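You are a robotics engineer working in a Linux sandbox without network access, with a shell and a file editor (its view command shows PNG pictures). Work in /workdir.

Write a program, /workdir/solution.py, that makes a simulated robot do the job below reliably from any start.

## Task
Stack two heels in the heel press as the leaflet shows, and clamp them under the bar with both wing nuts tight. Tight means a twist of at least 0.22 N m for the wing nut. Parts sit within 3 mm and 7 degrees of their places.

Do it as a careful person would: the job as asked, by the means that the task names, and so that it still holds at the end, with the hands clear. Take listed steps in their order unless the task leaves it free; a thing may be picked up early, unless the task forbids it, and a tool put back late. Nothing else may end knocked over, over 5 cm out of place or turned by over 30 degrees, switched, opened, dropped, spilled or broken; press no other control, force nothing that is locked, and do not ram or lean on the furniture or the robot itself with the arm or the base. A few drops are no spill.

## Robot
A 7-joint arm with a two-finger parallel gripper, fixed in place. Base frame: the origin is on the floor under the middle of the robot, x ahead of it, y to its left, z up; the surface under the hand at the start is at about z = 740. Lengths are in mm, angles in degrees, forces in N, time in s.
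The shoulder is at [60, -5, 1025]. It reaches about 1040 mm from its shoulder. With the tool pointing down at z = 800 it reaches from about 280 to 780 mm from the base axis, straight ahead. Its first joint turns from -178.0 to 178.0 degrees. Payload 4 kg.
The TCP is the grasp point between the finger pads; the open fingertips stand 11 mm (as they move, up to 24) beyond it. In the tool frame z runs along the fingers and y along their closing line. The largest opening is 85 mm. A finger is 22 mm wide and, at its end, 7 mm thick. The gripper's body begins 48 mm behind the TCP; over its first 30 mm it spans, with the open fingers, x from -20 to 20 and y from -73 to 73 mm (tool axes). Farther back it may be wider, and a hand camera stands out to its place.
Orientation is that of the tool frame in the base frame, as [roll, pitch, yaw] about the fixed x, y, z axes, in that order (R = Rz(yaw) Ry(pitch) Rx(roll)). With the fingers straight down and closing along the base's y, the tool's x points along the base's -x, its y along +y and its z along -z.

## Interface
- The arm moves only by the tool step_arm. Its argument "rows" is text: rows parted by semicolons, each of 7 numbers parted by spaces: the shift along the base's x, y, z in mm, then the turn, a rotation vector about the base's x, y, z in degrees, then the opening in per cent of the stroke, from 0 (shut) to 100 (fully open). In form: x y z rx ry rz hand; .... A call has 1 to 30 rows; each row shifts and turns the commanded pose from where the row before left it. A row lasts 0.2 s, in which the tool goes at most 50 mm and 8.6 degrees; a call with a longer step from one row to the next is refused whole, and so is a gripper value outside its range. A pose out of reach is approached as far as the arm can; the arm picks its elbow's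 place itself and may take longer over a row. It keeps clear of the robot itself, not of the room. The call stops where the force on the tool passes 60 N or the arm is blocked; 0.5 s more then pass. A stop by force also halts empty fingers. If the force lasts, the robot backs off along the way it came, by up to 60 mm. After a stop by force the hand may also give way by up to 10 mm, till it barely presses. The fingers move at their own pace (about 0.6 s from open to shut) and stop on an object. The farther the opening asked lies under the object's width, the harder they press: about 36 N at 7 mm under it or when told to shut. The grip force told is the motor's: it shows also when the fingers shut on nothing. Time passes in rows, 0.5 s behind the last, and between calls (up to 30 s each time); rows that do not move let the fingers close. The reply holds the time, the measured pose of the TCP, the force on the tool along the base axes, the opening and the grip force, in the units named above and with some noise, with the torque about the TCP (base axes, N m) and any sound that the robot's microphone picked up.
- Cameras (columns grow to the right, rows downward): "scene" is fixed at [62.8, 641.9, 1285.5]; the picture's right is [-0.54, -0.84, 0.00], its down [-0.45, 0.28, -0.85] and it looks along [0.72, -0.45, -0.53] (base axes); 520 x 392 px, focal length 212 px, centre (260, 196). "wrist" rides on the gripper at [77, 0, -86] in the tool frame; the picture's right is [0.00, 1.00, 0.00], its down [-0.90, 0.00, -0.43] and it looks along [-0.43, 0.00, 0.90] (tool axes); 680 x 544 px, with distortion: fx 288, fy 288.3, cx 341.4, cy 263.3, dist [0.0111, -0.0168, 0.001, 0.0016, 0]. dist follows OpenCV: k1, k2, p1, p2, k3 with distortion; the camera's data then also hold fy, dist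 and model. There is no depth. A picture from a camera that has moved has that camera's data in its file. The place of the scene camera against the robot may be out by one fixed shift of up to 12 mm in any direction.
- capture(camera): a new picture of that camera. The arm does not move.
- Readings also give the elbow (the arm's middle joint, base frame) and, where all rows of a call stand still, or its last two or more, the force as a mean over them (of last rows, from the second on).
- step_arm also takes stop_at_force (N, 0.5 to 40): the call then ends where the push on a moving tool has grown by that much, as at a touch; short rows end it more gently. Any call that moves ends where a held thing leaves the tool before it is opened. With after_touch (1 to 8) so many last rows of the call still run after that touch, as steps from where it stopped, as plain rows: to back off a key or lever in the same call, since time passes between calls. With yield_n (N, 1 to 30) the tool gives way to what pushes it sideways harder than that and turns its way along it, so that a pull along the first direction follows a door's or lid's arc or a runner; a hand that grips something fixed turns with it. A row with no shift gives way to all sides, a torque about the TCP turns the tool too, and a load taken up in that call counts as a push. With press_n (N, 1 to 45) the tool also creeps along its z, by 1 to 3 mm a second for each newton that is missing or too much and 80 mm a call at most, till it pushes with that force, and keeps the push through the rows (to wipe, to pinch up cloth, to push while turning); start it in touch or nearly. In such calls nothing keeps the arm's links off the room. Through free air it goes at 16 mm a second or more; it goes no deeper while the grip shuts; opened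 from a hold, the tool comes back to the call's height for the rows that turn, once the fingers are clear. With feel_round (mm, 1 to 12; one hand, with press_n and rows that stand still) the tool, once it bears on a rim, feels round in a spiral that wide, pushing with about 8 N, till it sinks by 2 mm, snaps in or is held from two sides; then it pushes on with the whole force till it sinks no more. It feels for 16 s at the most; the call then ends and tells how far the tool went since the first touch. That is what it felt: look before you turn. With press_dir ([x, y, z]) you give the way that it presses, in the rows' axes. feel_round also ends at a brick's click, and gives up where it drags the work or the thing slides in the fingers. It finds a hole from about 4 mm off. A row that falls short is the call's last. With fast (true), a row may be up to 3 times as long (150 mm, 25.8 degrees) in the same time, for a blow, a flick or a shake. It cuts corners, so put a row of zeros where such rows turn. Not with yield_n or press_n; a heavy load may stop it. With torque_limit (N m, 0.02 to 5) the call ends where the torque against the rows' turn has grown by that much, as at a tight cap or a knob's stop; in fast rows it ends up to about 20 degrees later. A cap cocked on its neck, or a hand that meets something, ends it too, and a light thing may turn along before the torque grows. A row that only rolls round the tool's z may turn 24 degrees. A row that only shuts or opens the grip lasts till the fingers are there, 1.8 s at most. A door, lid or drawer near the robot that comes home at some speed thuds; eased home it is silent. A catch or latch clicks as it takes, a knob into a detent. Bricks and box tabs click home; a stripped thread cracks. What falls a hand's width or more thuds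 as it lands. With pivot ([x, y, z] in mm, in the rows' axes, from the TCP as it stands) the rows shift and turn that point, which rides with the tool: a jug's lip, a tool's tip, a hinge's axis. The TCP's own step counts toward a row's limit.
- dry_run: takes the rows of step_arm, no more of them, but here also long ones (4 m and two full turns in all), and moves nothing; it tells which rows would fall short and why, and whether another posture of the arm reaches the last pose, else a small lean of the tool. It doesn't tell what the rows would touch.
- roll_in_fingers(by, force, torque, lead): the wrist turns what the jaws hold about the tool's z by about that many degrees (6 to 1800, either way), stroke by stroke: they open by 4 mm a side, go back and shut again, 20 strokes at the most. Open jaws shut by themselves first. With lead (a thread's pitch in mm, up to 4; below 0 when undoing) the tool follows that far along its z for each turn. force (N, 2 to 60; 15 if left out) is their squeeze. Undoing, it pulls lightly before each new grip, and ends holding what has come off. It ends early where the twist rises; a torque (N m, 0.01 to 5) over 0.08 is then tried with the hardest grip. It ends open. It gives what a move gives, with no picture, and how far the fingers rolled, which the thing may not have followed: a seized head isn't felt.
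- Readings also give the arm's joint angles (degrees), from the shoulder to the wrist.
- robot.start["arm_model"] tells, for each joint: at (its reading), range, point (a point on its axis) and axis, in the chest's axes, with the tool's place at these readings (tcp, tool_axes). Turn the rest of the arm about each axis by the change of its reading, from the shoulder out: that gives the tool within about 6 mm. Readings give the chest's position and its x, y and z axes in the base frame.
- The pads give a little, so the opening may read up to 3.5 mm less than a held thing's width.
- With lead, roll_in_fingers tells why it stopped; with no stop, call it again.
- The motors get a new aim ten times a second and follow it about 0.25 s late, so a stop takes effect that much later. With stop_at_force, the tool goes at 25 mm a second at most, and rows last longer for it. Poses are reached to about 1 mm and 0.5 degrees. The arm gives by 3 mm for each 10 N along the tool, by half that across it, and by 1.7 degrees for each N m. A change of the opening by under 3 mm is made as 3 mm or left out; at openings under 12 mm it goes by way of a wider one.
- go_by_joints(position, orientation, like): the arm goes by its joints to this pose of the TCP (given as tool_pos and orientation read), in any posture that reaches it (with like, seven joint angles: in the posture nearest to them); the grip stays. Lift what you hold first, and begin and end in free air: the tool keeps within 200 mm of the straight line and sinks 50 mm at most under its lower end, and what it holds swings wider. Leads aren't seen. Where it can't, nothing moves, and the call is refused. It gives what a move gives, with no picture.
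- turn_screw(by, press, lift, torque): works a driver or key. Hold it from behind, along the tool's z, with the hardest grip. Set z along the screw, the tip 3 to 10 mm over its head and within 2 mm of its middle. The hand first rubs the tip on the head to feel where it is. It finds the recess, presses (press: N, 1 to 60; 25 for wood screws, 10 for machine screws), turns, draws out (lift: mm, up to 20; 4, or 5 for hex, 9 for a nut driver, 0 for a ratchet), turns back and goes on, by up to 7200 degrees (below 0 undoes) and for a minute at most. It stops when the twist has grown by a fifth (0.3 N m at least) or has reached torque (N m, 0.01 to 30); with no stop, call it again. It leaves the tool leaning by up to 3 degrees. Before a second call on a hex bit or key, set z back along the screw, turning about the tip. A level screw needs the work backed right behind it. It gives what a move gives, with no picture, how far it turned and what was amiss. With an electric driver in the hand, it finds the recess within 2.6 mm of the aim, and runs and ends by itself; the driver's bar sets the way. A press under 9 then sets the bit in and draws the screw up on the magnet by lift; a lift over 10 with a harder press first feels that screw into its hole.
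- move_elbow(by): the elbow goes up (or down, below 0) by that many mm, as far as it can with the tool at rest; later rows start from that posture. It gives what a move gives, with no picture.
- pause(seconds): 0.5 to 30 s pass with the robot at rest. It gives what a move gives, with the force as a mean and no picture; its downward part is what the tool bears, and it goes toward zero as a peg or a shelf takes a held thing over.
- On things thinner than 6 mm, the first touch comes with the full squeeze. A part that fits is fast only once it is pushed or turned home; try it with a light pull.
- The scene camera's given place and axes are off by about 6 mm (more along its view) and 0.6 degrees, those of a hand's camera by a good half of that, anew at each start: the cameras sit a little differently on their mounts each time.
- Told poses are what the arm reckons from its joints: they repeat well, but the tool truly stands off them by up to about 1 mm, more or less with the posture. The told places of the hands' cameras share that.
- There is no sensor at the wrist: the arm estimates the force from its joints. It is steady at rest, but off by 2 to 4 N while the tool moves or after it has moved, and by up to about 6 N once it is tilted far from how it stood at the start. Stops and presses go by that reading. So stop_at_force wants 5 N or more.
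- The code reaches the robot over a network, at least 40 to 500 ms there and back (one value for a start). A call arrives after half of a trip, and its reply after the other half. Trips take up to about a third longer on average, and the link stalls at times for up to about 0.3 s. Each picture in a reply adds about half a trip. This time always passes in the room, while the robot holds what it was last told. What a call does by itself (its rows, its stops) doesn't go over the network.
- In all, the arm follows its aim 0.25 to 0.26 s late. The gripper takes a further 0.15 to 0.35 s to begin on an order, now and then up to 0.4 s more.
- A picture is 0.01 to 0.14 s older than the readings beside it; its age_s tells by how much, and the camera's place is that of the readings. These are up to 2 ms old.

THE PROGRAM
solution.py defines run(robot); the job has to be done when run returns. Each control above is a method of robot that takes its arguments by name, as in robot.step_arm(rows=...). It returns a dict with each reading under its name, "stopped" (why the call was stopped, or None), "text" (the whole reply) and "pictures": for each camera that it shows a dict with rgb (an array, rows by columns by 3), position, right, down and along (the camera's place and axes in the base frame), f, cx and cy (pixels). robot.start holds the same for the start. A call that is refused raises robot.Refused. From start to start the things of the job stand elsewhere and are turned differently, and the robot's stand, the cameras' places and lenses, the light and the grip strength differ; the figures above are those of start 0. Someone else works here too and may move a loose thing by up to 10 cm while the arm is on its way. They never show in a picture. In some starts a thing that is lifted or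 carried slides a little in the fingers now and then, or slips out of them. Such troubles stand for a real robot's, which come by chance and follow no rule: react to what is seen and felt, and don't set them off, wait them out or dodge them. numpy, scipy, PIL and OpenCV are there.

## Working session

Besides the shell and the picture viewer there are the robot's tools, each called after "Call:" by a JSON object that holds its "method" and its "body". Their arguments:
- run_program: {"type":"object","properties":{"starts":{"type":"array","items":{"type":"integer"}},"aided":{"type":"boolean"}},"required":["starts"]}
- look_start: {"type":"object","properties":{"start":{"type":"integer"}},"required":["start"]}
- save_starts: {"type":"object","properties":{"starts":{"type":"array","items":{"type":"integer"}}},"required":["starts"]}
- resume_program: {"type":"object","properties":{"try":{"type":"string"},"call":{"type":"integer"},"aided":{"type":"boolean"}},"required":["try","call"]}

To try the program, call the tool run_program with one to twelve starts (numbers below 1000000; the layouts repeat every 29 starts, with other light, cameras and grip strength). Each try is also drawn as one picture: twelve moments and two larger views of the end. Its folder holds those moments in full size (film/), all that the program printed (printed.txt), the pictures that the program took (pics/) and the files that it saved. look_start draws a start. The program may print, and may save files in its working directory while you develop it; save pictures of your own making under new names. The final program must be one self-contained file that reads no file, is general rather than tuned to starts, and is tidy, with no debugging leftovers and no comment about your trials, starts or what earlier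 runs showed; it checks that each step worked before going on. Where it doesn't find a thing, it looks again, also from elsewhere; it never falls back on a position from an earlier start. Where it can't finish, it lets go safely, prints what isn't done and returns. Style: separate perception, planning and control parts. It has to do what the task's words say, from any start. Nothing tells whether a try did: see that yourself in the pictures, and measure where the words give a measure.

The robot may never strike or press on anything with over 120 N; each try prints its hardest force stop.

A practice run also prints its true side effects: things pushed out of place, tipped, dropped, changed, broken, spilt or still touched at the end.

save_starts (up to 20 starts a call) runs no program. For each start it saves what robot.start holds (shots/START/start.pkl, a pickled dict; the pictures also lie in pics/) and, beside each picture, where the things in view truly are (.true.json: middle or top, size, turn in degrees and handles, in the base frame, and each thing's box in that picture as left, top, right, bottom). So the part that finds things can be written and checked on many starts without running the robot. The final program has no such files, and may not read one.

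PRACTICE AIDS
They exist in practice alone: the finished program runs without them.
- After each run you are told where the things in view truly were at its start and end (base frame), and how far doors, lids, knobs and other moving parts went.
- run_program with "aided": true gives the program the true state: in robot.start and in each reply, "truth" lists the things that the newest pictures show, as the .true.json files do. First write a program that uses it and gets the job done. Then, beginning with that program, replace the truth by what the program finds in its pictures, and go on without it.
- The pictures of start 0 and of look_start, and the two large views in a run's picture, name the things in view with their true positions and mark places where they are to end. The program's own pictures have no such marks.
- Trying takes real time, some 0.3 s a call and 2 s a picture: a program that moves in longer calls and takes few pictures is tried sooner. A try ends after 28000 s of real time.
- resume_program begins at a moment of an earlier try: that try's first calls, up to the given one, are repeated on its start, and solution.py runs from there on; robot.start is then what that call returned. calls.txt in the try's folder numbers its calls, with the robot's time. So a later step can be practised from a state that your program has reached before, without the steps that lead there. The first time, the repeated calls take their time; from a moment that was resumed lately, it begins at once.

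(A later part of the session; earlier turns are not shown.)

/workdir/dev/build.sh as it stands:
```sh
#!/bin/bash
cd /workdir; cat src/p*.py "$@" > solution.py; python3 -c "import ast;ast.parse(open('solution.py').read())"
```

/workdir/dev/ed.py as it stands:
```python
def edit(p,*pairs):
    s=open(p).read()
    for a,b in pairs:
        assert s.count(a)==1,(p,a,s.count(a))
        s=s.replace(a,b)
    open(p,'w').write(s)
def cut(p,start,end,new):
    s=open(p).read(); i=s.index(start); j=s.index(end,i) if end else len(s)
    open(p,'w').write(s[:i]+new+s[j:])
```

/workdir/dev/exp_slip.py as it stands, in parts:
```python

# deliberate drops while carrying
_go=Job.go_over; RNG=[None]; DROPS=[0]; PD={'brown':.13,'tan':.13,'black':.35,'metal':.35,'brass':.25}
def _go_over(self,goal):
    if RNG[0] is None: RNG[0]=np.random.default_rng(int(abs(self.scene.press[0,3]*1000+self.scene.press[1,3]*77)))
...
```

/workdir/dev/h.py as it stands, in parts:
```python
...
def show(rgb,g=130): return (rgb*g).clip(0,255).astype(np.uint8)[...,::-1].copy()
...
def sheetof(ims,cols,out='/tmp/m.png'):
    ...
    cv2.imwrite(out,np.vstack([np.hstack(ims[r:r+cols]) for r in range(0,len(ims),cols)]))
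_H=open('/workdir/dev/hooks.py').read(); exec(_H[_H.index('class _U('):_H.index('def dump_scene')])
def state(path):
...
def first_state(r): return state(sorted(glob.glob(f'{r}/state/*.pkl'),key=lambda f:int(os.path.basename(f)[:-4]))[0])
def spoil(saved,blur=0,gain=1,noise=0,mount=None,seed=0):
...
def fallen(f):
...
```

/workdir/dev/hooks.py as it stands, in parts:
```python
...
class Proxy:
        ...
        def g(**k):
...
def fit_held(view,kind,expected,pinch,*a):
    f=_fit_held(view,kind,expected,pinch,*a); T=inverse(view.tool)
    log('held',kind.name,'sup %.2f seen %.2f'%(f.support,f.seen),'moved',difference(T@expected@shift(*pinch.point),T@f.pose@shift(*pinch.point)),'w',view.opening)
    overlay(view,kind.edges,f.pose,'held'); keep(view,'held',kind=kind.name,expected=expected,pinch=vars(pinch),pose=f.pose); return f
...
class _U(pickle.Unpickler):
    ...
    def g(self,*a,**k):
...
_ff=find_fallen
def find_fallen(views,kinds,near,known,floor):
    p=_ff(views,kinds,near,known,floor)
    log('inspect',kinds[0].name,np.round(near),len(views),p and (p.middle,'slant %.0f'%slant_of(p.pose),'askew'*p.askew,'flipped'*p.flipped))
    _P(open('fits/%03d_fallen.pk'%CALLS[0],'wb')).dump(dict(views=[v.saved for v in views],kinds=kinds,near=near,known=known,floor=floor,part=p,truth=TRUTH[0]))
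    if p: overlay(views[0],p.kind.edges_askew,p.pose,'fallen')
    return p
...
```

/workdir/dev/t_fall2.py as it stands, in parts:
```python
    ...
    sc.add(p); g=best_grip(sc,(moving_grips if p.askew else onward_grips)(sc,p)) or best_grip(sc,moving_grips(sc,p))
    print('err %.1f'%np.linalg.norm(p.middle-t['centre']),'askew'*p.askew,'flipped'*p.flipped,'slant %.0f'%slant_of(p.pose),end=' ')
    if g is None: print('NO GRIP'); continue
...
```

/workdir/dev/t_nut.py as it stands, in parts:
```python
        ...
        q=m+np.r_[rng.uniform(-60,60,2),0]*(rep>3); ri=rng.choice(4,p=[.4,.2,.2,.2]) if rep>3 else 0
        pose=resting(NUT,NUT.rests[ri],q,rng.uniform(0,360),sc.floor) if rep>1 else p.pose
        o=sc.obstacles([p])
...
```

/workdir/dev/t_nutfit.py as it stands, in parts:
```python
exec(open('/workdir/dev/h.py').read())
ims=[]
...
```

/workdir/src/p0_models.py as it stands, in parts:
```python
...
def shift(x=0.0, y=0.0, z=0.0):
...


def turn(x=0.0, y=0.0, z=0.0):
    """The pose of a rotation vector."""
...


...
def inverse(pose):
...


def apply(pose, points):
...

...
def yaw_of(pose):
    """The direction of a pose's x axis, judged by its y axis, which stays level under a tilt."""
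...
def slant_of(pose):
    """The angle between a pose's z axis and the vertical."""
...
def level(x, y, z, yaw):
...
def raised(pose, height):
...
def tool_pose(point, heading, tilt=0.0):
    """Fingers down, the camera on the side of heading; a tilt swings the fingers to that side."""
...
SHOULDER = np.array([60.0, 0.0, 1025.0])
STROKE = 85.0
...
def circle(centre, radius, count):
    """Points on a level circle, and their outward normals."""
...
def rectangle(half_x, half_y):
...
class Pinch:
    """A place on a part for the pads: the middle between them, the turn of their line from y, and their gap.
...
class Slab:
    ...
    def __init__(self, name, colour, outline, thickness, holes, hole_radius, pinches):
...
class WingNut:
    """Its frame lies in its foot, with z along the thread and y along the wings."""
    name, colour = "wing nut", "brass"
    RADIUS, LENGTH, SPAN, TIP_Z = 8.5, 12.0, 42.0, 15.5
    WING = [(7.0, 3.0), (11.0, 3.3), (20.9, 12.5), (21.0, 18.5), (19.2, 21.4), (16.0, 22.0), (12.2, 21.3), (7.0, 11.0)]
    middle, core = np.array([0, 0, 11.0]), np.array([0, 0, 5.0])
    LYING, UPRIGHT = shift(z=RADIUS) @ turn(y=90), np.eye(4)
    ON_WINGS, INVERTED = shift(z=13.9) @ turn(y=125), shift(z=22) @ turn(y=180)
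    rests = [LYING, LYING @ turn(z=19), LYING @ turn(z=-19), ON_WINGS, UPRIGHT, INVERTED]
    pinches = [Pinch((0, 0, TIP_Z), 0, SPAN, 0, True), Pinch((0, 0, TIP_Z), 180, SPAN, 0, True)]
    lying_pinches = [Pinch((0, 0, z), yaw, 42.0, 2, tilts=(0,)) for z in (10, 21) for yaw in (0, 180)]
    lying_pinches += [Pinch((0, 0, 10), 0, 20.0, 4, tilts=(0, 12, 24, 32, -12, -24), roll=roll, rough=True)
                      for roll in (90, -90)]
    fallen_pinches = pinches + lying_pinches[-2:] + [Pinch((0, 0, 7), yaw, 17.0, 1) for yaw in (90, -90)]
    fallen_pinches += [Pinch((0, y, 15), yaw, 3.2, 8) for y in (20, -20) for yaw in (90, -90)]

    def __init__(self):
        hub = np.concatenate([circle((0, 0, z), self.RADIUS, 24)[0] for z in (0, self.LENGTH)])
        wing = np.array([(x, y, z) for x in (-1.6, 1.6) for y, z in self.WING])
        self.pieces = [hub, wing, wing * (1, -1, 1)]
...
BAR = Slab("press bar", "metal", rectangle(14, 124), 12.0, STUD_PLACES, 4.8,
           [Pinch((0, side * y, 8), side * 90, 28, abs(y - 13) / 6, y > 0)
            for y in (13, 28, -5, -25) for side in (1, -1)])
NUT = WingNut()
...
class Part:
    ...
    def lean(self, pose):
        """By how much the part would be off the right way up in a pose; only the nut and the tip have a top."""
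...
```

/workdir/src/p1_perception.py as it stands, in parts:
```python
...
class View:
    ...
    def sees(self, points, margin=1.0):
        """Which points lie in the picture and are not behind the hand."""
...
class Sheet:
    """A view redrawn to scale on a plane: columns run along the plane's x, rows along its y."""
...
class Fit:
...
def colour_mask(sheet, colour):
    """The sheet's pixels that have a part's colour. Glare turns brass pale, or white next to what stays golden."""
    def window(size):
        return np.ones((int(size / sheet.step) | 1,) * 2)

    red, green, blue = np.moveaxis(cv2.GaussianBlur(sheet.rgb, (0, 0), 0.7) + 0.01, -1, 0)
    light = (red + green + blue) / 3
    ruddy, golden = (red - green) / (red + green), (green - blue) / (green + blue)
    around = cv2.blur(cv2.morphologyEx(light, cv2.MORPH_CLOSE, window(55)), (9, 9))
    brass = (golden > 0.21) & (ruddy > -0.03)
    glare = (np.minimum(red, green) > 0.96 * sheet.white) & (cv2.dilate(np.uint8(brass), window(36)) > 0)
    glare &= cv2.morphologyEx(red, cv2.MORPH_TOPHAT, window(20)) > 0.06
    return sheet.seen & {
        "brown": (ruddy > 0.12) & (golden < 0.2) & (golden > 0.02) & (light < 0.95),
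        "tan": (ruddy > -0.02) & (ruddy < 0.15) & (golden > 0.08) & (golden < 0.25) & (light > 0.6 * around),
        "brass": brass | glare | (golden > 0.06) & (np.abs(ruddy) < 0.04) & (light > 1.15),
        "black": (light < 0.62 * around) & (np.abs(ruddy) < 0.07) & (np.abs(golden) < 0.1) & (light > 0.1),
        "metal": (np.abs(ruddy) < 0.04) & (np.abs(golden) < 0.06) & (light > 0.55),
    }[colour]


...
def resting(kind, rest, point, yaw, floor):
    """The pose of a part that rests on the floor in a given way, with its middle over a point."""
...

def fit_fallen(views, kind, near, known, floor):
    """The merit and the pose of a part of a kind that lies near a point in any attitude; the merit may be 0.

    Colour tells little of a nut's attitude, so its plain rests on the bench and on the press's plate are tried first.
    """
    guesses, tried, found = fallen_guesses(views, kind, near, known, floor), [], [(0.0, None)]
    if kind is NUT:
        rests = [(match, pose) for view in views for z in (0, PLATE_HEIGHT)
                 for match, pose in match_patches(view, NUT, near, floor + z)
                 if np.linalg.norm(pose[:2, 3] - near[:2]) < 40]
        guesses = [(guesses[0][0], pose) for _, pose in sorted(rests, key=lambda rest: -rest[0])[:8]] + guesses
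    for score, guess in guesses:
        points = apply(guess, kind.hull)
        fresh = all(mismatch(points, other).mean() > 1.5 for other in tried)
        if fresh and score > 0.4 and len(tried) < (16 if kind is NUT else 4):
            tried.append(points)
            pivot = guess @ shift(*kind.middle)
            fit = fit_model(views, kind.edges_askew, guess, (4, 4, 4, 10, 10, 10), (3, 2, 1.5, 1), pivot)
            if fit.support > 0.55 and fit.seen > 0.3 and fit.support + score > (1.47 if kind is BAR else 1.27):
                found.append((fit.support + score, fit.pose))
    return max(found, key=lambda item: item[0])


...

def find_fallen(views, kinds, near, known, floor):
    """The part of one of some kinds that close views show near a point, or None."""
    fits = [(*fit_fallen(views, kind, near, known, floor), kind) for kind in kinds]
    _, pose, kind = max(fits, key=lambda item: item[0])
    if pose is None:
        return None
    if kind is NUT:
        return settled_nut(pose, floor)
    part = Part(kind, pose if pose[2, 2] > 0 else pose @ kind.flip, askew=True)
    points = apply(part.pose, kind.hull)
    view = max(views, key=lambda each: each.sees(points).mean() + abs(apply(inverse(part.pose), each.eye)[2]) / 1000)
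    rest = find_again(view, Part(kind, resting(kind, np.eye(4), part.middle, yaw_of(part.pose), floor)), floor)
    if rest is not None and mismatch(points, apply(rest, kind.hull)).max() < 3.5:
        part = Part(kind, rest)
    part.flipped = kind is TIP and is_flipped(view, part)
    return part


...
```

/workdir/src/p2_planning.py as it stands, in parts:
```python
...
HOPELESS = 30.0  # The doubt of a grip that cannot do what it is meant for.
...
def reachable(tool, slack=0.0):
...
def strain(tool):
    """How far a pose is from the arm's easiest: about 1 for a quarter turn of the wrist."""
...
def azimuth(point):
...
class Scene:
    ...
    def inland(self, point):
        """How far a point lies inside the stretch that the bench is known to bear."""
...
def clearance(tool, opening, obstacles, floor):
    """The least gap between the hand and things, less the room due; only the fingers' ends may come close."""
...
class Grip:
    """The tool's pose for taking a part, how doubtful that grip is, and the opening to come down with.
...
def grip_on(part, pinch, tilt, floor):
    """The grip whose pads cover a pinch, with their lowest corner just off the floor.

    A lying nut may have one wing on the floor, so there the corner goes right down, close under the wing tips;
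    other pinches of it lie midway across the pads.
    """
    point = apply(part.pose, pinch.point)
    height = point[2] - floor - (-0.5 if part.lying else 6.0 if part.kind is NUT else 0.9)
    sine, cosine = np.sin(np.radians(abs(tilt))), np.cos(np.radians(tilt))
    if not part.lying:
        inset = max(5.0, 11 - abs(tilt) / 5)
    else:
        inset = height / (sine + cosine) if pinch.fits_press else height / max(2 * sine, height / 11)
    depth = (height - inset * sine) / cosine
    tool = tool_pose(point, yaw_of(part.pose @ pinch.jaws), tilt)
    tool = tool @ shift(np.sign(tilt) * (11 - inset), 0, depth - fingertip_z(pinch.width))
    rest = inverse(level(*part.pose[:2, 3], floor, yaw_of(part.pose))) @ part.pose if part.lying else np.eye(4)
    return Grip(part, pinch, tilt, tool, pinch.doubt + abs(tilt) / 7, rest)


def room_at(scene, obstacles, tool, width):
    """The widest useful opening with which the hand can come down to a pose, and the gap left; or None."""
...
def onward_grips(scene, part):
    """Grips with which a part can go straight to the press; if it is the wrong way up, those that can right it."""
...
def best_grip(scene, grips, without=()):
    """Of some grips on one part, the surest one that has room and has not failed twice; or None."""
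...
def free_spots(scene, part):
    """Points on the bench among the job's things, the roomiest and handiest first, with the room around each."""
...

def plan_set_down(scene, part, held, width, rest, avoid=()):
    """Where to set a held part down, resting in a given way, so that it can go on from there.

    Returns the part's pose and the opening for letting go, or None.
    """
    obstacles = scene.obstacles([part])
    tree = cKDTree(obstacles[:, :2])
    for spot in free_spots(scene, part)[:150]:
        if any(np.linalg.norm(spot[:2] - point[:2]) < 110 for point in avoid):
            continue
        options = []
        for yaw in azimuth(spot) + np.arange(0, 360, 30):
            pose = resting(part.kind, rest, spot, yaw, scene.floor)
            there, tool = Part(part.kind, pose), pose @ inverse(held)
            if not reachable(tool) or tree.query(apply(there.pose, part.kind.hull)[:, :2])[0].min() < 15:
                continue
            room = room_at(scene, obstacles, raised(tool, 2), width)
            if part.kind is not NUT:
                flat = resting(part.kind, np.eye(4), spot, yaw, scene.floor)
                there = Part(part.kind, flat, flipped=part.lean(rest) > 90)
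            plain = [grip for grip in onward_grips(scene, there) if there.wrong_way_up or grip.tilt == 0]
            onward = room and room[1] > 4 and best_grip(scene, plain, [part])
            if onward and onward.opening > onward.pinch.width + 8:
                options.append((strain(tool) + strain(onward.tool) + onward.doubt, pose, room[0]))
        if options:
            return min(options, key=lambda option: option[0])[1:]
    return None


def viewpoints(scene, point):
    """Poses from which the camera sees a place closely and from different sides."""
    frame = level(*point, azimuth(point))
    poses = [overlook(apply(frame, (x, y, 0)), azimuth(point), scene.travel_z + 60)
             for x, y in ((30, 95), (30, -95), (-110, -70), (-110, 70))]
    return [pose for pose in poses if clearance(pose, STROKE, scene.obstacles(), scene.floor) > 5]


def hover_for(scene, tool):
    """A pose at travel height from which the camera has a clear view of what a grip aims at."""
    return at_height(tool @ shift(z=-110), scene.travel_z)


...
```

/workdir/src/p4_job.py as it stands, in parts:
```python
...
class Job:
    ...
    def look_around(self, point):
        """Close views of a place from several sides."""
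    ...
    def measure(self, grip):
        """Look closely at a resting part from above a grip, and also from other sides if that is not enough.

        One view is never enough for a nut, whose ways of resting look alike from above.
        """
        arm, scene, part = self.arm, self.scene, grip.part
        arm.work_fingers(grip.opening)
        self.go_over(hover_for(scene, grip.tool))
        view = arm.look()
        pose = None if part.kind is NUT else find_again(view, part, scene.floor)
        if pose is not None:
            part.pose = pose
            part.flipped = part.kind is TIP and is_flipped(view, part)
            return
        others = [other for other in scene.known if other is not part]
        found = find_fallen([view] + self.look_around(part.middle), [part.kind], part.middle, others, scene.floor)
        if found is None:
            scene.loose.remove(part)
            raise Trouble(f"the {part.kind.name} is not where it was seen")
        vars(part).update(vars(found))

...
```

```bash
cd /workdir; cat > /tmp/e.py <<'E'
exec(open('dev/ed.py').read())
cut('src/p2_planning.py','def viewpoints(scene, point):','def hover_for','''def viewpoints(scene, point):
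    """Up to four poses from which the camera sees a place closely and from different sides."""
    frame, obstacles = level(point[0], point[1], scene.travel_z + 60, azimuth(point)), scene.obstacles()
    pairs = ((-40, 95, 18), (-180, -70, 18), (50, -80, 0), (-40, -160, 0), (-250, -110, 30), (130, -60, -10))
    poses = [frame @ tool_pose((x, side * y, 0), 0, tilt) for x, y, tilt in pairs for side in (1, -1)]
    return [pose for pose in poses if reachable(pose) and clearance(pose, STROKE, obstacles, scene.floor) > 5][:4]


''')
edit('src/p2_planning.py',
("""    A lying nut may have one wing on the floor, so there the corner goes right down, close under the wing tips;
    other pinches of it lie midway across the pads.
""","""    At a lying nut the corner goes right down, close under the wing tips; other pinches of it lie midway across the
    pads. Where one wing lies on the floor, only nearly upright fingers catch its tip.
"""),
("""    return Grip(part, pinch, tilt, tool, pinch.doubt + abs(tilt) / 7, rest)
""","""    misses = part.lying and abs(part.pose[2, 1]) > 0.2 and abs(tilt) > 12 and not pinch.rough
    return Grip(part, pinch, tilt, tool, pinch.doubt + abs(tilt) / 7 + HOPELESS * misses, rest)
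"""))
cut('src/p2_planning.py','def plan_set_down(','def viewpoints','''def onward_effort(scene, part, pose):
    """How hard it would be to take a part on toward the press after it is let go in a pose; infinite without room."""
    there = Part(part.kind, pose)
    if part.kind is not NUT:
        flat = resting(part.kind, np.eye(4), there.middle, yaw_of(pose), scene.floor)
        there = Part(part.kind, flat, flipped=part.lean(pose) > 90)
    plain = [grip for grip in onward_grips(scene, there) if there.wrong_way_up or grip.tilt == 0]
    grip = best_grip(scene, plain, [part])
    return strain(grip.tool) + grip.doubt if grip and grip.opening > grip.pinch.width + 8 else np.inf


def plan_set_down(scene, part, held, width, rest, avoid=()):
    """Where to set a held part down, resting in a given way; if that can be foreseen, so that it can go on from there.

    Returns the part's pose and the opening for letting go, or None.
    """
    obstacles = scene.obstacles([part])
    tree = cKDTree(obstacles[:, :2])
    spots = [spot for spot in free_spots(scene, part)[:150]
             if all(np.linalg.norm(spot[:2] - point[:2]) > 110 for point in avoid)]
    topples = part.askew and Part(part.kind, rest).lying
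    for choosy, spot in itertools.product((False,) if topples else (True, False), spots):
        options = []
        for yaw in azimuth(spot) + np.arange(0, 360, 30):
            pose = resting(part.kind, rest, spot, yaw, scene.floor)
            tool = pose @ inverse(held)
            if reachable(tool) and tree.query(apply(pose, part.kind.hull)[:, :2])[0].min() > 15:
                room = room_at(scene, obstacles, raised(tool, 2), width)
                if room and room[1] > 4:
                    options.append((strain(tool) + (onward_effort(scene, part, pose) if choosy else 0), pose, room[0]))
        effort, *plan = min(options, key=lambda option: option[0], default=(np.inf,))
        if effort < np.inf:
            return plan
    return None


''')
edit('src/p0_models.py',("Pinch((0, 0, 10), 0, 20.0, 4, tilts","Pinch((0, 0, 9), 0, 23.0, 4, tilts"))
edit('src/p1_perception.py',
("""    brass = (golden > 0.21) & (ruddy > -0.03)
    glare = (np.minimum(red, green) > 0.96 * sheet.white) & (cv2.dilate(np.uint8(brass), window(36)) > 0)
    glare &= cv2.morphologyEx(red, cv2.MORPH_TOPHAT, window(20)) > 0.06
""","""    brass = (golden > 0.21) & (ruddy > -0.03)
    glare = (np.minimum(red, green) > 0.92 * sheet.white) & (cv2.dilate(np.uint8(brass), window(40)) > 0)
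    glare &= (golden > 0.05) | (cv2.morphologyEx(red, cv2.MORPH_TOPHAT, window(20)) > 0.05)
"""),
("""brass | glare | (golden > 0.06) & (np.abs(ruddy) < 0.04) & (light > 1.15),""","""brass | (np.abs(ruddy) < 0.04) & (glare | (golden > 0.06) & (light > 1.15)),"""))
E
python3 /tmp/e.py; cat > dev/t_nutall.py <<'E'
exec(open('/workdir/dev/h.py').read())
# merit of the best nut fit in every recorded multi-view look; optional gain to mimic overexposure
half,target=int(sys.argv[1]),float(sys.argv[2]); fs=sorted(sum((glob.glob(p+'/fits/*_fallen.pk') for p in sys.argv[4:]),[]))[half::int(sys.argv[3])]
_fm=fit_model; REC=[]
def fit_model(*a,**k): f=_fm(*a,**k); REC.append(f); return f
_fg=fallen_guesses; SC=[0]
def fallen_guesses(*a): g=_fg(*a); SC[0]=g[0][0]; return g
for f in fs:
    d=fallen(f)
    if d['kinds'][0] is not NUT: continue
    V=d['V']
    if target: g=target/(255/np.median([v.white for v in V])); V=[spoil(s,gain=g) for s in d['views']]
    REC.clear(); m,pose=fit_fallen(V,NUT,d['near'],d['known'],d['floor'])
    b=max(REC,key=lambda f:f.support,default=None); T=d.get('truth') or []; T=T['things'] if isinstance(T,dict) else T
    c=apply(pose if pose is not None else b.pose,NUT.middle) if b else d['near']
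    t=min([t for t in T if 'nut' in t['name']],key=lambda t:np.linalg.norm(t['centre']-c),default=None)
    e=np.linalg.norm(t['centre']-c) if t else 99
    print(f[5:-10].replace('/fits',''),len(V),'score %.2f'%SC[0],b and 'sup %.2f'%b.support,'NONE' if pose is None else 'sl %.0f'%slant_of(pose),'err %.1f'%e if e<40 else 'no-truth',t['tilt'] if e<40 else '',flush=True)
E
(python3 dev/t_nutall.py 0 0 2 runs/041_start35 runs/036_start35 runs/041_start47 runs/041_start92 > /tmp/o0 &  python3 dev/t_nutall.py 1 0 2 runs/041_start35 runs/036_start35 runs/041_start47 runs/041_start92 > /tmp/o1; wait); sort /tmp/o0 /tmp/o1 | sed 's/_start/ /' | paste - - | column -t -s$'\t'
```

```text
bash: column: command not found
```

```bash
cd /workdir; sort /tmp/o0 /tmp/o1 | sed 's/_start/ /; s/score//; s/^0//' | paste - - 
```

```text
36 35/315 3  0.28 None NONE no-truth 	36 35/321 3  0.35 None NONE no-truth 
36 35/401 2  1.03 sup 0.47 NONE no-truth 	36 35/409 4  0.20 None NONE no-truth 
36 35/419 4  0.61 sup 0.77 sl 89 no-truth 	36 35/432 2  1.05 sup 0.47 NONE no-truth 
36 35/440 4  0.34 None NONE no-truth 	36 35/450 4  0.10 None NONE no-truth 
36 35/467 4  0.30 None NONE no-truth 	36 35/475 3  0.29 None NONE no-truth 
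36 35/481 3  0.37 None NONE no-truth 	41 35/056 5  0.59 sup 0.55 NONE err 1.9 90
41 35/068 4  0.63 sup 0.50 NONE err 1.8 90	41 35/076 4  1.00 sup 0.39 NONE no-truth 
41 35/084 3  0.43 sup 0.22 NONE no-truth 	41 35/097 5  0.58 sup 0.71 sl 90 err 1.6 90
41 35/112 5  0.61 sup 0.56 NONE err 1.6 90	41 35/127 5  0.60 sup 0.72 sl 90 err 1.7 90
41 47/033 5  0.77 sup 0.90 sl 89 err 1.5 90	41 47/054 5  0.66 sup 0.79 sl 1 err 0.7 0
41 47/074 4  0.93 sup 0.78 sl 77 err 2.4 90	41 47/090 4  0.89 sup 0.77 sl 92 err 2.0 90
41 47/101 5  0.70 sup 0.86 sl 91 err 1.2 90	41 47/124 5  0.66 sup 0.83 sl 90 err 1.0 90
41 47/144 5  0.69 sup 0.87 sl 123 err 0.8 122	41 47/155 5  0.39 None NONE err 1.6 90
41 47/173 4  0.01 None NONE err 0.9 90	41 47/189 4  0.03 None NONE no-truth 
41 47/199 3  0.35 None NONE no-truth 	41 47/205 3  0.59 sup 0.30 NONE no-truth 
41 47/215 4  0.00 None NONE no-truth 	41 47/223 4  0.01 None NONE no-truth 
41 47/234 5  0.73 sup 0.88 sl 123 err 0.7 122	41 47/254 5  0.68 sup 0.83 sl 123 err 1.3 122
41 47/274 5  0.66 sup 0.83 sl 1 err 1.3 0	41 47/293 4  0.90 sup 0.76 sl 91 err 2.6 90
41 47/304 5  0.60 sup 0.80 sl 3 err 0.4 0	41 47/324 4  0.82 sup 0.85 sl 123 err 1.5 122
41 47/335 5  0.73 sup 0.80 sl 124 err 1.5 122	41 47/356 5  0.65 sup 0.81 sl 0 err 1.0 0
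41 47/378 5  0.65 sup 0.85 sl 1 err 0.8 0	41 47/396 3  0.72 sup 0.86 sl 90 err 0.9 90
41 47/405 4  0.68 sup 0.82 sl 91 err 0.9 90	41 47/425 5  0.65 sup 0.82 sl 0 err 1.0 0
41 92/033 5  0.67 sup 0.79 sl 91 err 1.5 90	41 92/053 5  0.60 sup 0.75 sl 0 err 1.1 0
41 92/073 5  0.63 sup 0.75 sl 1 err 1.4 0	41 92/095 5  0.62 sup 0.78 sl 1 err 0.9 0
41 92/115 4  0.83 sup 0.69 sl 123 err 0.9 122	41 92/126 5  0.70 sup 0.85 sl 91 err 1.1 90
41 92/146 5  0.63 sup 0.80 sl 91 err 0.9 90	41 92/166 5  0.58 sup 0.77 sl 0 err 1.2 0
41 92/186 4  0.71 sup 0.83 sl 91 err 1.0 90	41 92/197 5  0.73 sup 0.83 sl 91 err 1.2 90
41 92/220 5  0.63 sup 0.78 sl 90 err 0.3 90	41 92/240 5  0.64 sup 0.75 sl 91 err 0.4 90
41 92/260 5  0.57 sup 0.77 sl 0 err 0.9 0	41 92/279 4  0.58 sup 0.83 sl 3 err 1.0 0
41 92/290 5  0.60 sup 0.79 sl 1 err 0.8 0	41 92/313 5  0.72 sup 0.78 sl 122 err 1.4 122
41 92/333 5  0.78 sup 0.70 sl 122 err 0.6 122	41 92/353 5  0.67 sup 0.78 sl 123 err 0.9 122
41 92/373 5  0.60 sup 0.74 sl 1 err 0.6 0	
```

```bash
cd /workdir; cat > /tmp/a.py <<'E'
exec(open('dev/h.py').read())
side=[];top=[];foot=[]
for f in sorted(glob.glob('runs/041_start[469][79]/fits/*_fallen.pk')):
    d=fallen(f); p=d['part']
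    if p is None or p.kind is not NUT: continue
    pose=fit_model(d['V'],NUT.edges,p.pose,(2,2,2,4,4,4),(1.5,1),p.pose@shift(*NUT.middle)).pose
    for v in d['V']:
        if not v.sees(apply(pose,NUT.hull),4).all(): continue
        e=apply(inverse(pose),v.eye)-NUT.middle; n=np.linalg.norm(e); e/=n
        if n>330: continue
        if abs(e[0])>0.96:
            s=Sheet(v,pose@shift(1.6*np.sign(e[0]),0,11)@turn(y=90),16,26,0.05).rgb; side+=[s,s[::-1]]
        if e[2]>0.94:
            s=Sheet(v,pose@shift(0,0,12),16,26,0.05).rgb; top+=[s,s[::-1],s[:,::-1],s[::-1,::-1]]
print(len(side),len(top))
a=show(np.median(side,0),120); b=show(np.median(top,0),120)
for y,z in NUT.WING: cv2.circle(a,(int((16-(z-11))/.05),int((26+y)/.05)),4,(0,255,0),-1)
cv2.rectangle(a,(int((16-1)/.05),int((26-8.5)/.05)),(int((16+11)/.05),int((26+8.5)/.05)),(0,255,0),1)
for r in (4,8.5): cv2.circle(b,(320,520),int(r/.05),(0,255,0),1)
for x in (-1.6,1.6): cv2.line(b,(int((16+x)/.05),100),(int((16+x)/.05),350),(0,255,0),1)
sheetof([a,b],2)
E
python3 /tmp/a.py
```

```text
44 120
```

View /tmp/m.png

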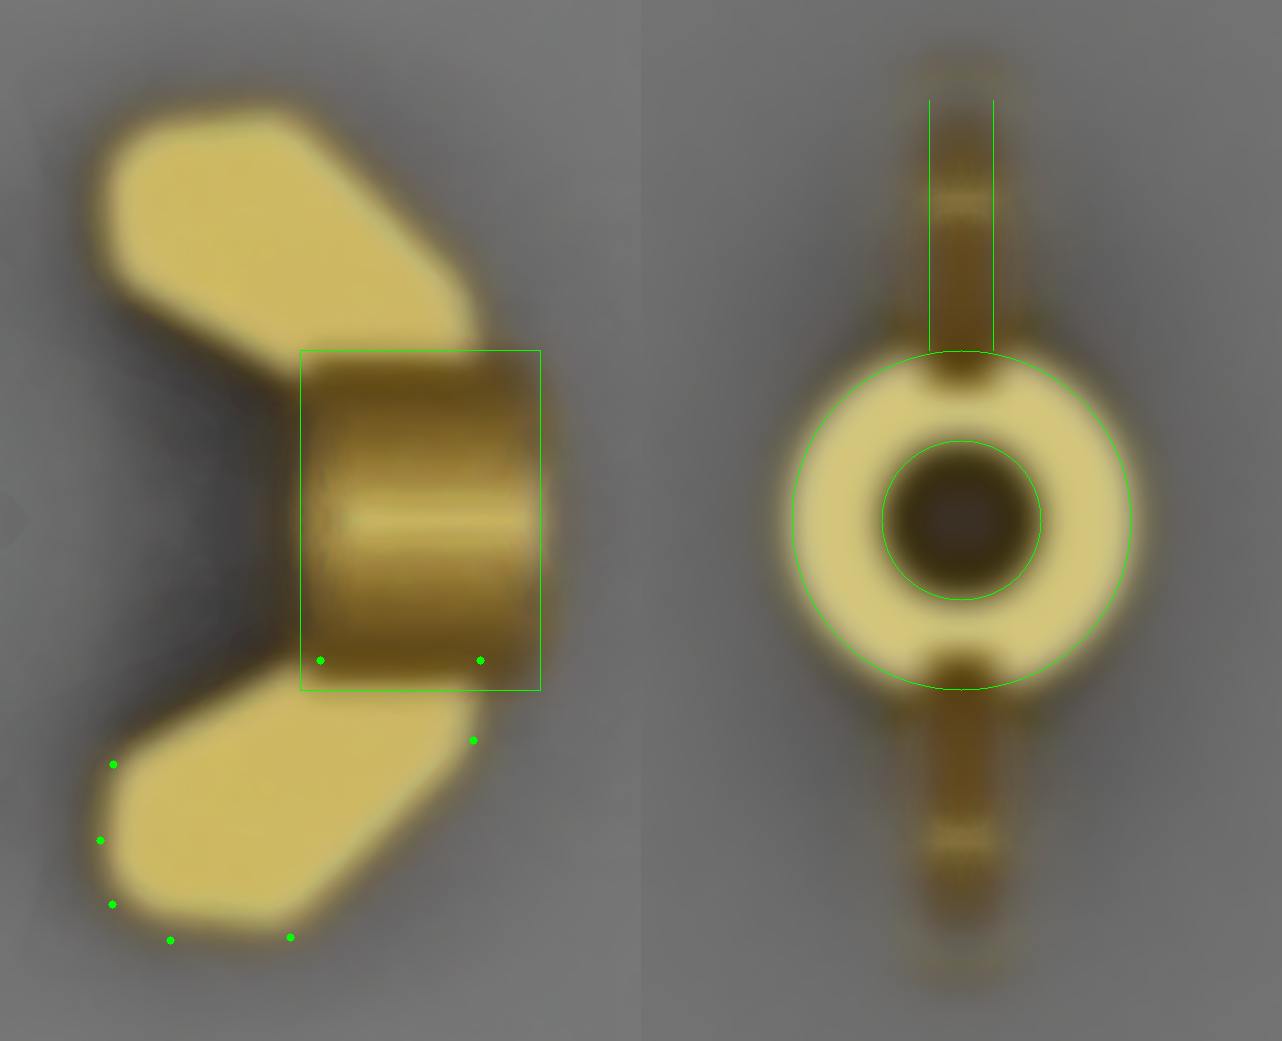

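```bash
cd /workdir; cat > /tmp/a.py <<'E'
exec(open('dev/h.py').read())
D=[]
for f in sorted(glob.glob('runs/041_start*/fits/*_fallen.pk'))[::4]:
    d=fallen(f); p=d['part']
    if p is not None and p.kind is NUT: D.append((d['V'],p.pose))
print(len(D))
def test(name,wing=None,R=8.5,L=12.0):
    W=WingNut.__new__(WingNut); W.RADIUS,W.LENGTH=R,L
    if wing: W.WING=wing
    W.__init__(); s=[fit_model(V,W.edges,p,(2,2,2,4,4,4),(1.5,1),p@shift(*NUT.middle)).support for V,p in D]
    print(name,np.mean(s).round(3),np.min(s).round(2),flush=True)
test('old')
w=[(7.0,3.0),(11.3,3.3),(21.0,13.0),(20.5,18.8),(18.9,21.2),(15.8,21.9),(12.0,21.0),(7.0,12.2)]
test('new',w); test('new R8.3',w,8.3); test('R8.7',w,8.7); test('L11.6',w,L=11.6); test('L12.4',w,L=12.4)
w2=[(7.0,3.0),(11.5,3.1),(21.2,12.9),(20.8,18.9),(19.1,21.4),(15.8,22.1),(11.8,21.2),(7.0,12.8)]
test('fat',w2)
E
python3 /tmp/a.py
```

```text
18
old 0.808 0.73
new 0.829 0.75
new R8.3 0.842 0.75
R8.7 0.808 0.72
L11.6 0.829 0.74
L12.4 0.813 0.7
fat 0.794 0.69
```

```bash
cd /workdir; cat > /tmp/e.py <<'E'
exec(open('dev/ed.py').read())
edit('src/p0_models.py',("    WING = [(7.0, 3.0), (11.0, 3.3), (20.9, 12.5), (21.0, 18.5), (19.2, 21.4), (16.0, 22.0), (12.2, 21.3), (7.0, 11.0)]","    WING = [(7.0, 3.0), (11.3, 3.3), (21.0, 13.0), (20.5, 18.8), (18.9, 21.2), (15.8, 21.9), (12.0, 21.0), (7.0, 12.2)]"))
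edit('src/p1_perception.py',("""            if fit.support > 0.55 and fit.seen > 0.3 and fit.support + score > (1.47 if kind is BAR else 1.27):
""","""            if fit.support > 0.54 and fit.seen > 0.3 and fit.support + score > least:
"""),
("""    guesses, tried, found = fallen_guesses(views, kind, near, known, floor), [], [(0.0, None)]
""","""    guesses, tried, found = fallen_guesses(views, kind, near, known, floor), [], [(0.0, None)]
    least = {BAR: 1.47, NUT: 1.05}.get(kind, 1.27)
"""))
E
python3 /tmp/e.py; A="runs/028_start13 runs/029_start17 runs/030_start32 runs/035_start32"; (python3 dev/t_nutall.py 0 0 2 $A > /tmp/o0 &  python3 dev/t_nutall.py 1 0 2 $A > /tmp/o1; wait); sort /tmp/o0 /tmp/o1 | grep sup | cut -c1-60; A="runs/041_start67 runs/041_start92 runs/041_start99";  (python3 dev/t_nutall.py 0 245 4 $A > /tmp/o0 &  python3 dev/t_nutall.py 2 245 4 $A > /tmp/o1; wait); sort /tmp/o0 /tmp/o1 | sed 's/_start/ /; s/score//; s/^0//' | paste - -
```

```text
028_start13/372 4 score 0.64 sup 0.10 NONE no-truth 
028_start13/390 3 score 0.42 sup 0.21 NONE no-truth 
028_start13/408 3 score 0.52 sup 0.19 NONE no-truth 
028_start13/454 4 score 0.55 sup 0.12 NONE no-truth 
028_start13/540 4 score 0.44 sup 0.06 NONE no-truth 
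029_start17/382 4 score 0.78 sup 0.10 NONE no-truth 
030_start32/233 4 score 0.61 sup 0.87 sl 89 no-truth 
030_start32/239 3 score 0.54 sup 0.25 NONE no-truth 
030_start32/253 4 score 0.64 sup 0.83 sl 89 no-truth 
41 67/031 4  0.69 sup 0.70 sl 89 err 2.6 90	41 67/076 5  0.68 sup 0.72 sl 91 err 3.2 90
41 67/116 5  0.71 sup 0.73 sl 92 err 1.5 90	41 67/160 5  0.72 sup 0.79 sl 93 err 3.3 90
41 67/202 4  0.74 sup 0.76 sl 91 err 2.0 90	41 67/245 5  0.62 sup 0.70 sl 3 err 0.8 0
41 67/288 5  0.66 sup 0.69 sl 2 err 0.8 0	41 92/053 5  0.62 sup 0.55 sl 3 err 2.0 0
41 92/095 5  0.70 sup 0.50 NONE err 0.8 0	41 92/126 5  0.70 sup 0.63 sl 86 err 1.9 90
41 92/166 5  0.66 sup 0.53 NONE err 1.7 0	41 92/197 5  1.00 sup 0.73 sl 89 err 0.8 90
41 92/240 5  0.71 sup 0.69 sl 92 err 0.9 90	41 92/279 4  0.65 sup 0.55 sl 16 err 1.2 0
41 92/313 5  0.72 sup 0.79 sl 121 err 0.8 122	41 92/353 5  0.64 sup 0.74 sl 123 err 0.6 122
41 99/033 5  0.64 sup 0.60 sl 90 err 1.4 90	41 99/078 5  0.60 sup 0.71 sl 2 err 0.4 0
41 99/119 5  0.69 sup 0.63 sl 89 err 1.0 90	41 99/160 5  0.60 sup 0.65 sl 1 err 1.2 0
41 99/203 4  0.70 sup 0.80 sl 179 err 1.1 180	41 99/247 4  0.70 sup 0.80 sl 179 err 0.6 180
```

```bash
cd /workdir; cat > /tmp/e.py <<'E'
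exec(open('dev/ed.py').read())
edit('src/p1_perception.py',
("def fit_fallen(views, kind, near, known, floor):","def fit_fallen(views, kind, near, known, floor, support):"),
("            if fit.support > 0.54 and","            if fit.support > support and"),
('''def find_fallen(views, kinds, near, known, floor):
    """The part of one of some kinds that close views show near a point, or None."""
    fits = [(*fit_fallen(views, kind, near, known, floor), kind) for kind in kinds]''','''def find_fallen(views, kinds, near, known, floor, expected=False):
    """The part of one of some kinds that close views show near a point, or None; an expected one needs less proof."""
    fits = [(*fit_fallen(views, kind, near, known, floor, 0.43 if expected else 0.54), kind) for kind in kinds]'''))
edit('src/p4_job.py',("""        others = [other for other in scene.known if other is not part]
        found = find_fallen([view] + self.look_around(part.middle), [part.kind], part.middle, others, scene.floor)
""","""        views, others = [view] + self.look_around(part.middle), [other for other in scene.known if other is not part]
        found = find_fallen(views, [part.kind], part.middle, others, scene.floor, expected=True)
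"""))
edit('dev/hooks.py',("def find_fallen(views,kinds,near,known,floor):\n    p=_ff(views,kinds,near,known,floor)","def find_fallen(views,kinds,near,known,floor,**k):\n    p=_ff(views,kinds,near,known,floor,**k)"))
E
python3 /tmp/e.py; sed -i "s/d\['known'\],d\['floor'\])/d['known'],d['floor'],.43)/" dev/t_nutall.py dev/t_nutfit.py; sed -i "s/sc.floor)$/sc.floor,.54)/" dev/t_fall.py dev/t_false.py
cat > /tmp/a.py <<'E'
exec(open('dev/h.py').read())
from collections import Counter
for r in ('runs/041_start47','runs/041_start35','runs/041_start99'):
    sc=first_state(r)[0]['scene']; C=Counter()
    for x in range(-340,161,40):
        for y in range(-440,441,40):
            p=apply(sc.press,(x,y,-8))
            if sc.inland(p)>-80:
                P=viewpoints(sc,p); E=[apply(q,(77,0,-86)) for q in P]
                C[len(P)]+=1
                if len(P)<3: print(x,y,round(np.linalg.norm(p[:2]-SHOULDER[:2])),len(P),end='; ')
    print(C)
job,arm=state('runs/041_start99/state/185.pkl') if os.path.exists('runs/041_start99/state/185.pkl') else state('runs/041_start99/state/186.pkl')
L=job['load']; t=time.time(); print(plan_set_down(job['scene'],L.part,L.held,L.pinch.width,L.rest),time.time()-t)
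E
python3 /tmp/a.py; timeout 400 python3 dev/t_nut.py 0 7 | cut -c1-90
```

```text
Counter({4: 210})
Counter({4: 196})
Counter({4: 202, 3: 2})
[array([[ -1.  ,   0.  ,  -0.04, 585.24],
       [ -0.04,  -0.02,   1.  ,   7.86],
       [  0.  ,   1.  ,   0.02, 760.4 ],
       [  0.  ,   0.  ,   0.  ,   1.  ]]), 31.0] 0.045418739318847656
('moved', 'BLOCKED r3 at [85. 59.] reach 621') 1
('moved', 'm0/0/15 s-10:17 OK') 1
('moved', 'm0/0/15 s-10:18 OK') 1
('moved', 'm0/0/15 s-30:33 OK') 2
('moved', 'm0/0/9 s-10:18 OK') 1
('moved', 'm12/0/9 s-10:18 OK') 1
('moved', 'm15/0/15 s-10:18 OK') 1
('moved', 'm24/0/9 s-20:8 OK') 1
('moved', 'm24/0/9 s-30:33 OK') 1
('moved', 'm32/0/9 s-10:18 OK') 1
('moved', 's-10:17 OK') 1
('moved', 's-10:18 OK') 5
('moved', 's-20:7 OK') 1
('moved', 's-20:8 OK') 2
('moved', 's-30:33 OK') 1
('moved', 's0:28 OK') 3
('orig', 'm0/0/10 s-20:8 OK') 1
('orig', 'm15/0/15 s-10:18 OK') 1
('orig', 'm24/0/9 s-20:8 OK') 1
('orig', 'm25/0/15 s-20:7 OK') 1
('orig', 's-10:18 OK') 1
('orig', 's-20:8 OK') 8
('orig', 's0:28 OK') 2
('orig', 's28:18 OK') 1
('turned', 'BLOCKED r0 at [71. 48.] reach 690') 1
('turned', 'm0/0/15 s-20:7 OK') 1
('turned', 'm15/0/15 s-10:18 OK') 1
('turned', 'm24/0/9 s-20:8 OK') 1
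('turned', 's-10:17 OK') 1
('turned', 's-20:7 OK') 3
('turned', 's-20:8 OK') 3
('turned', 's0:28 OK') 3
('turned', 's20:26 OK') 1
('turned', 's28:18 OK') 1
```

```bash
cd /workdir; dev/build.sh dev/hooks.py dev/exp_slip.py; awk 'length>120' src/*.py | wc -l; python3 -c "
import ast;ast.parse(open('solution.py').read())"
```

```text
0
```

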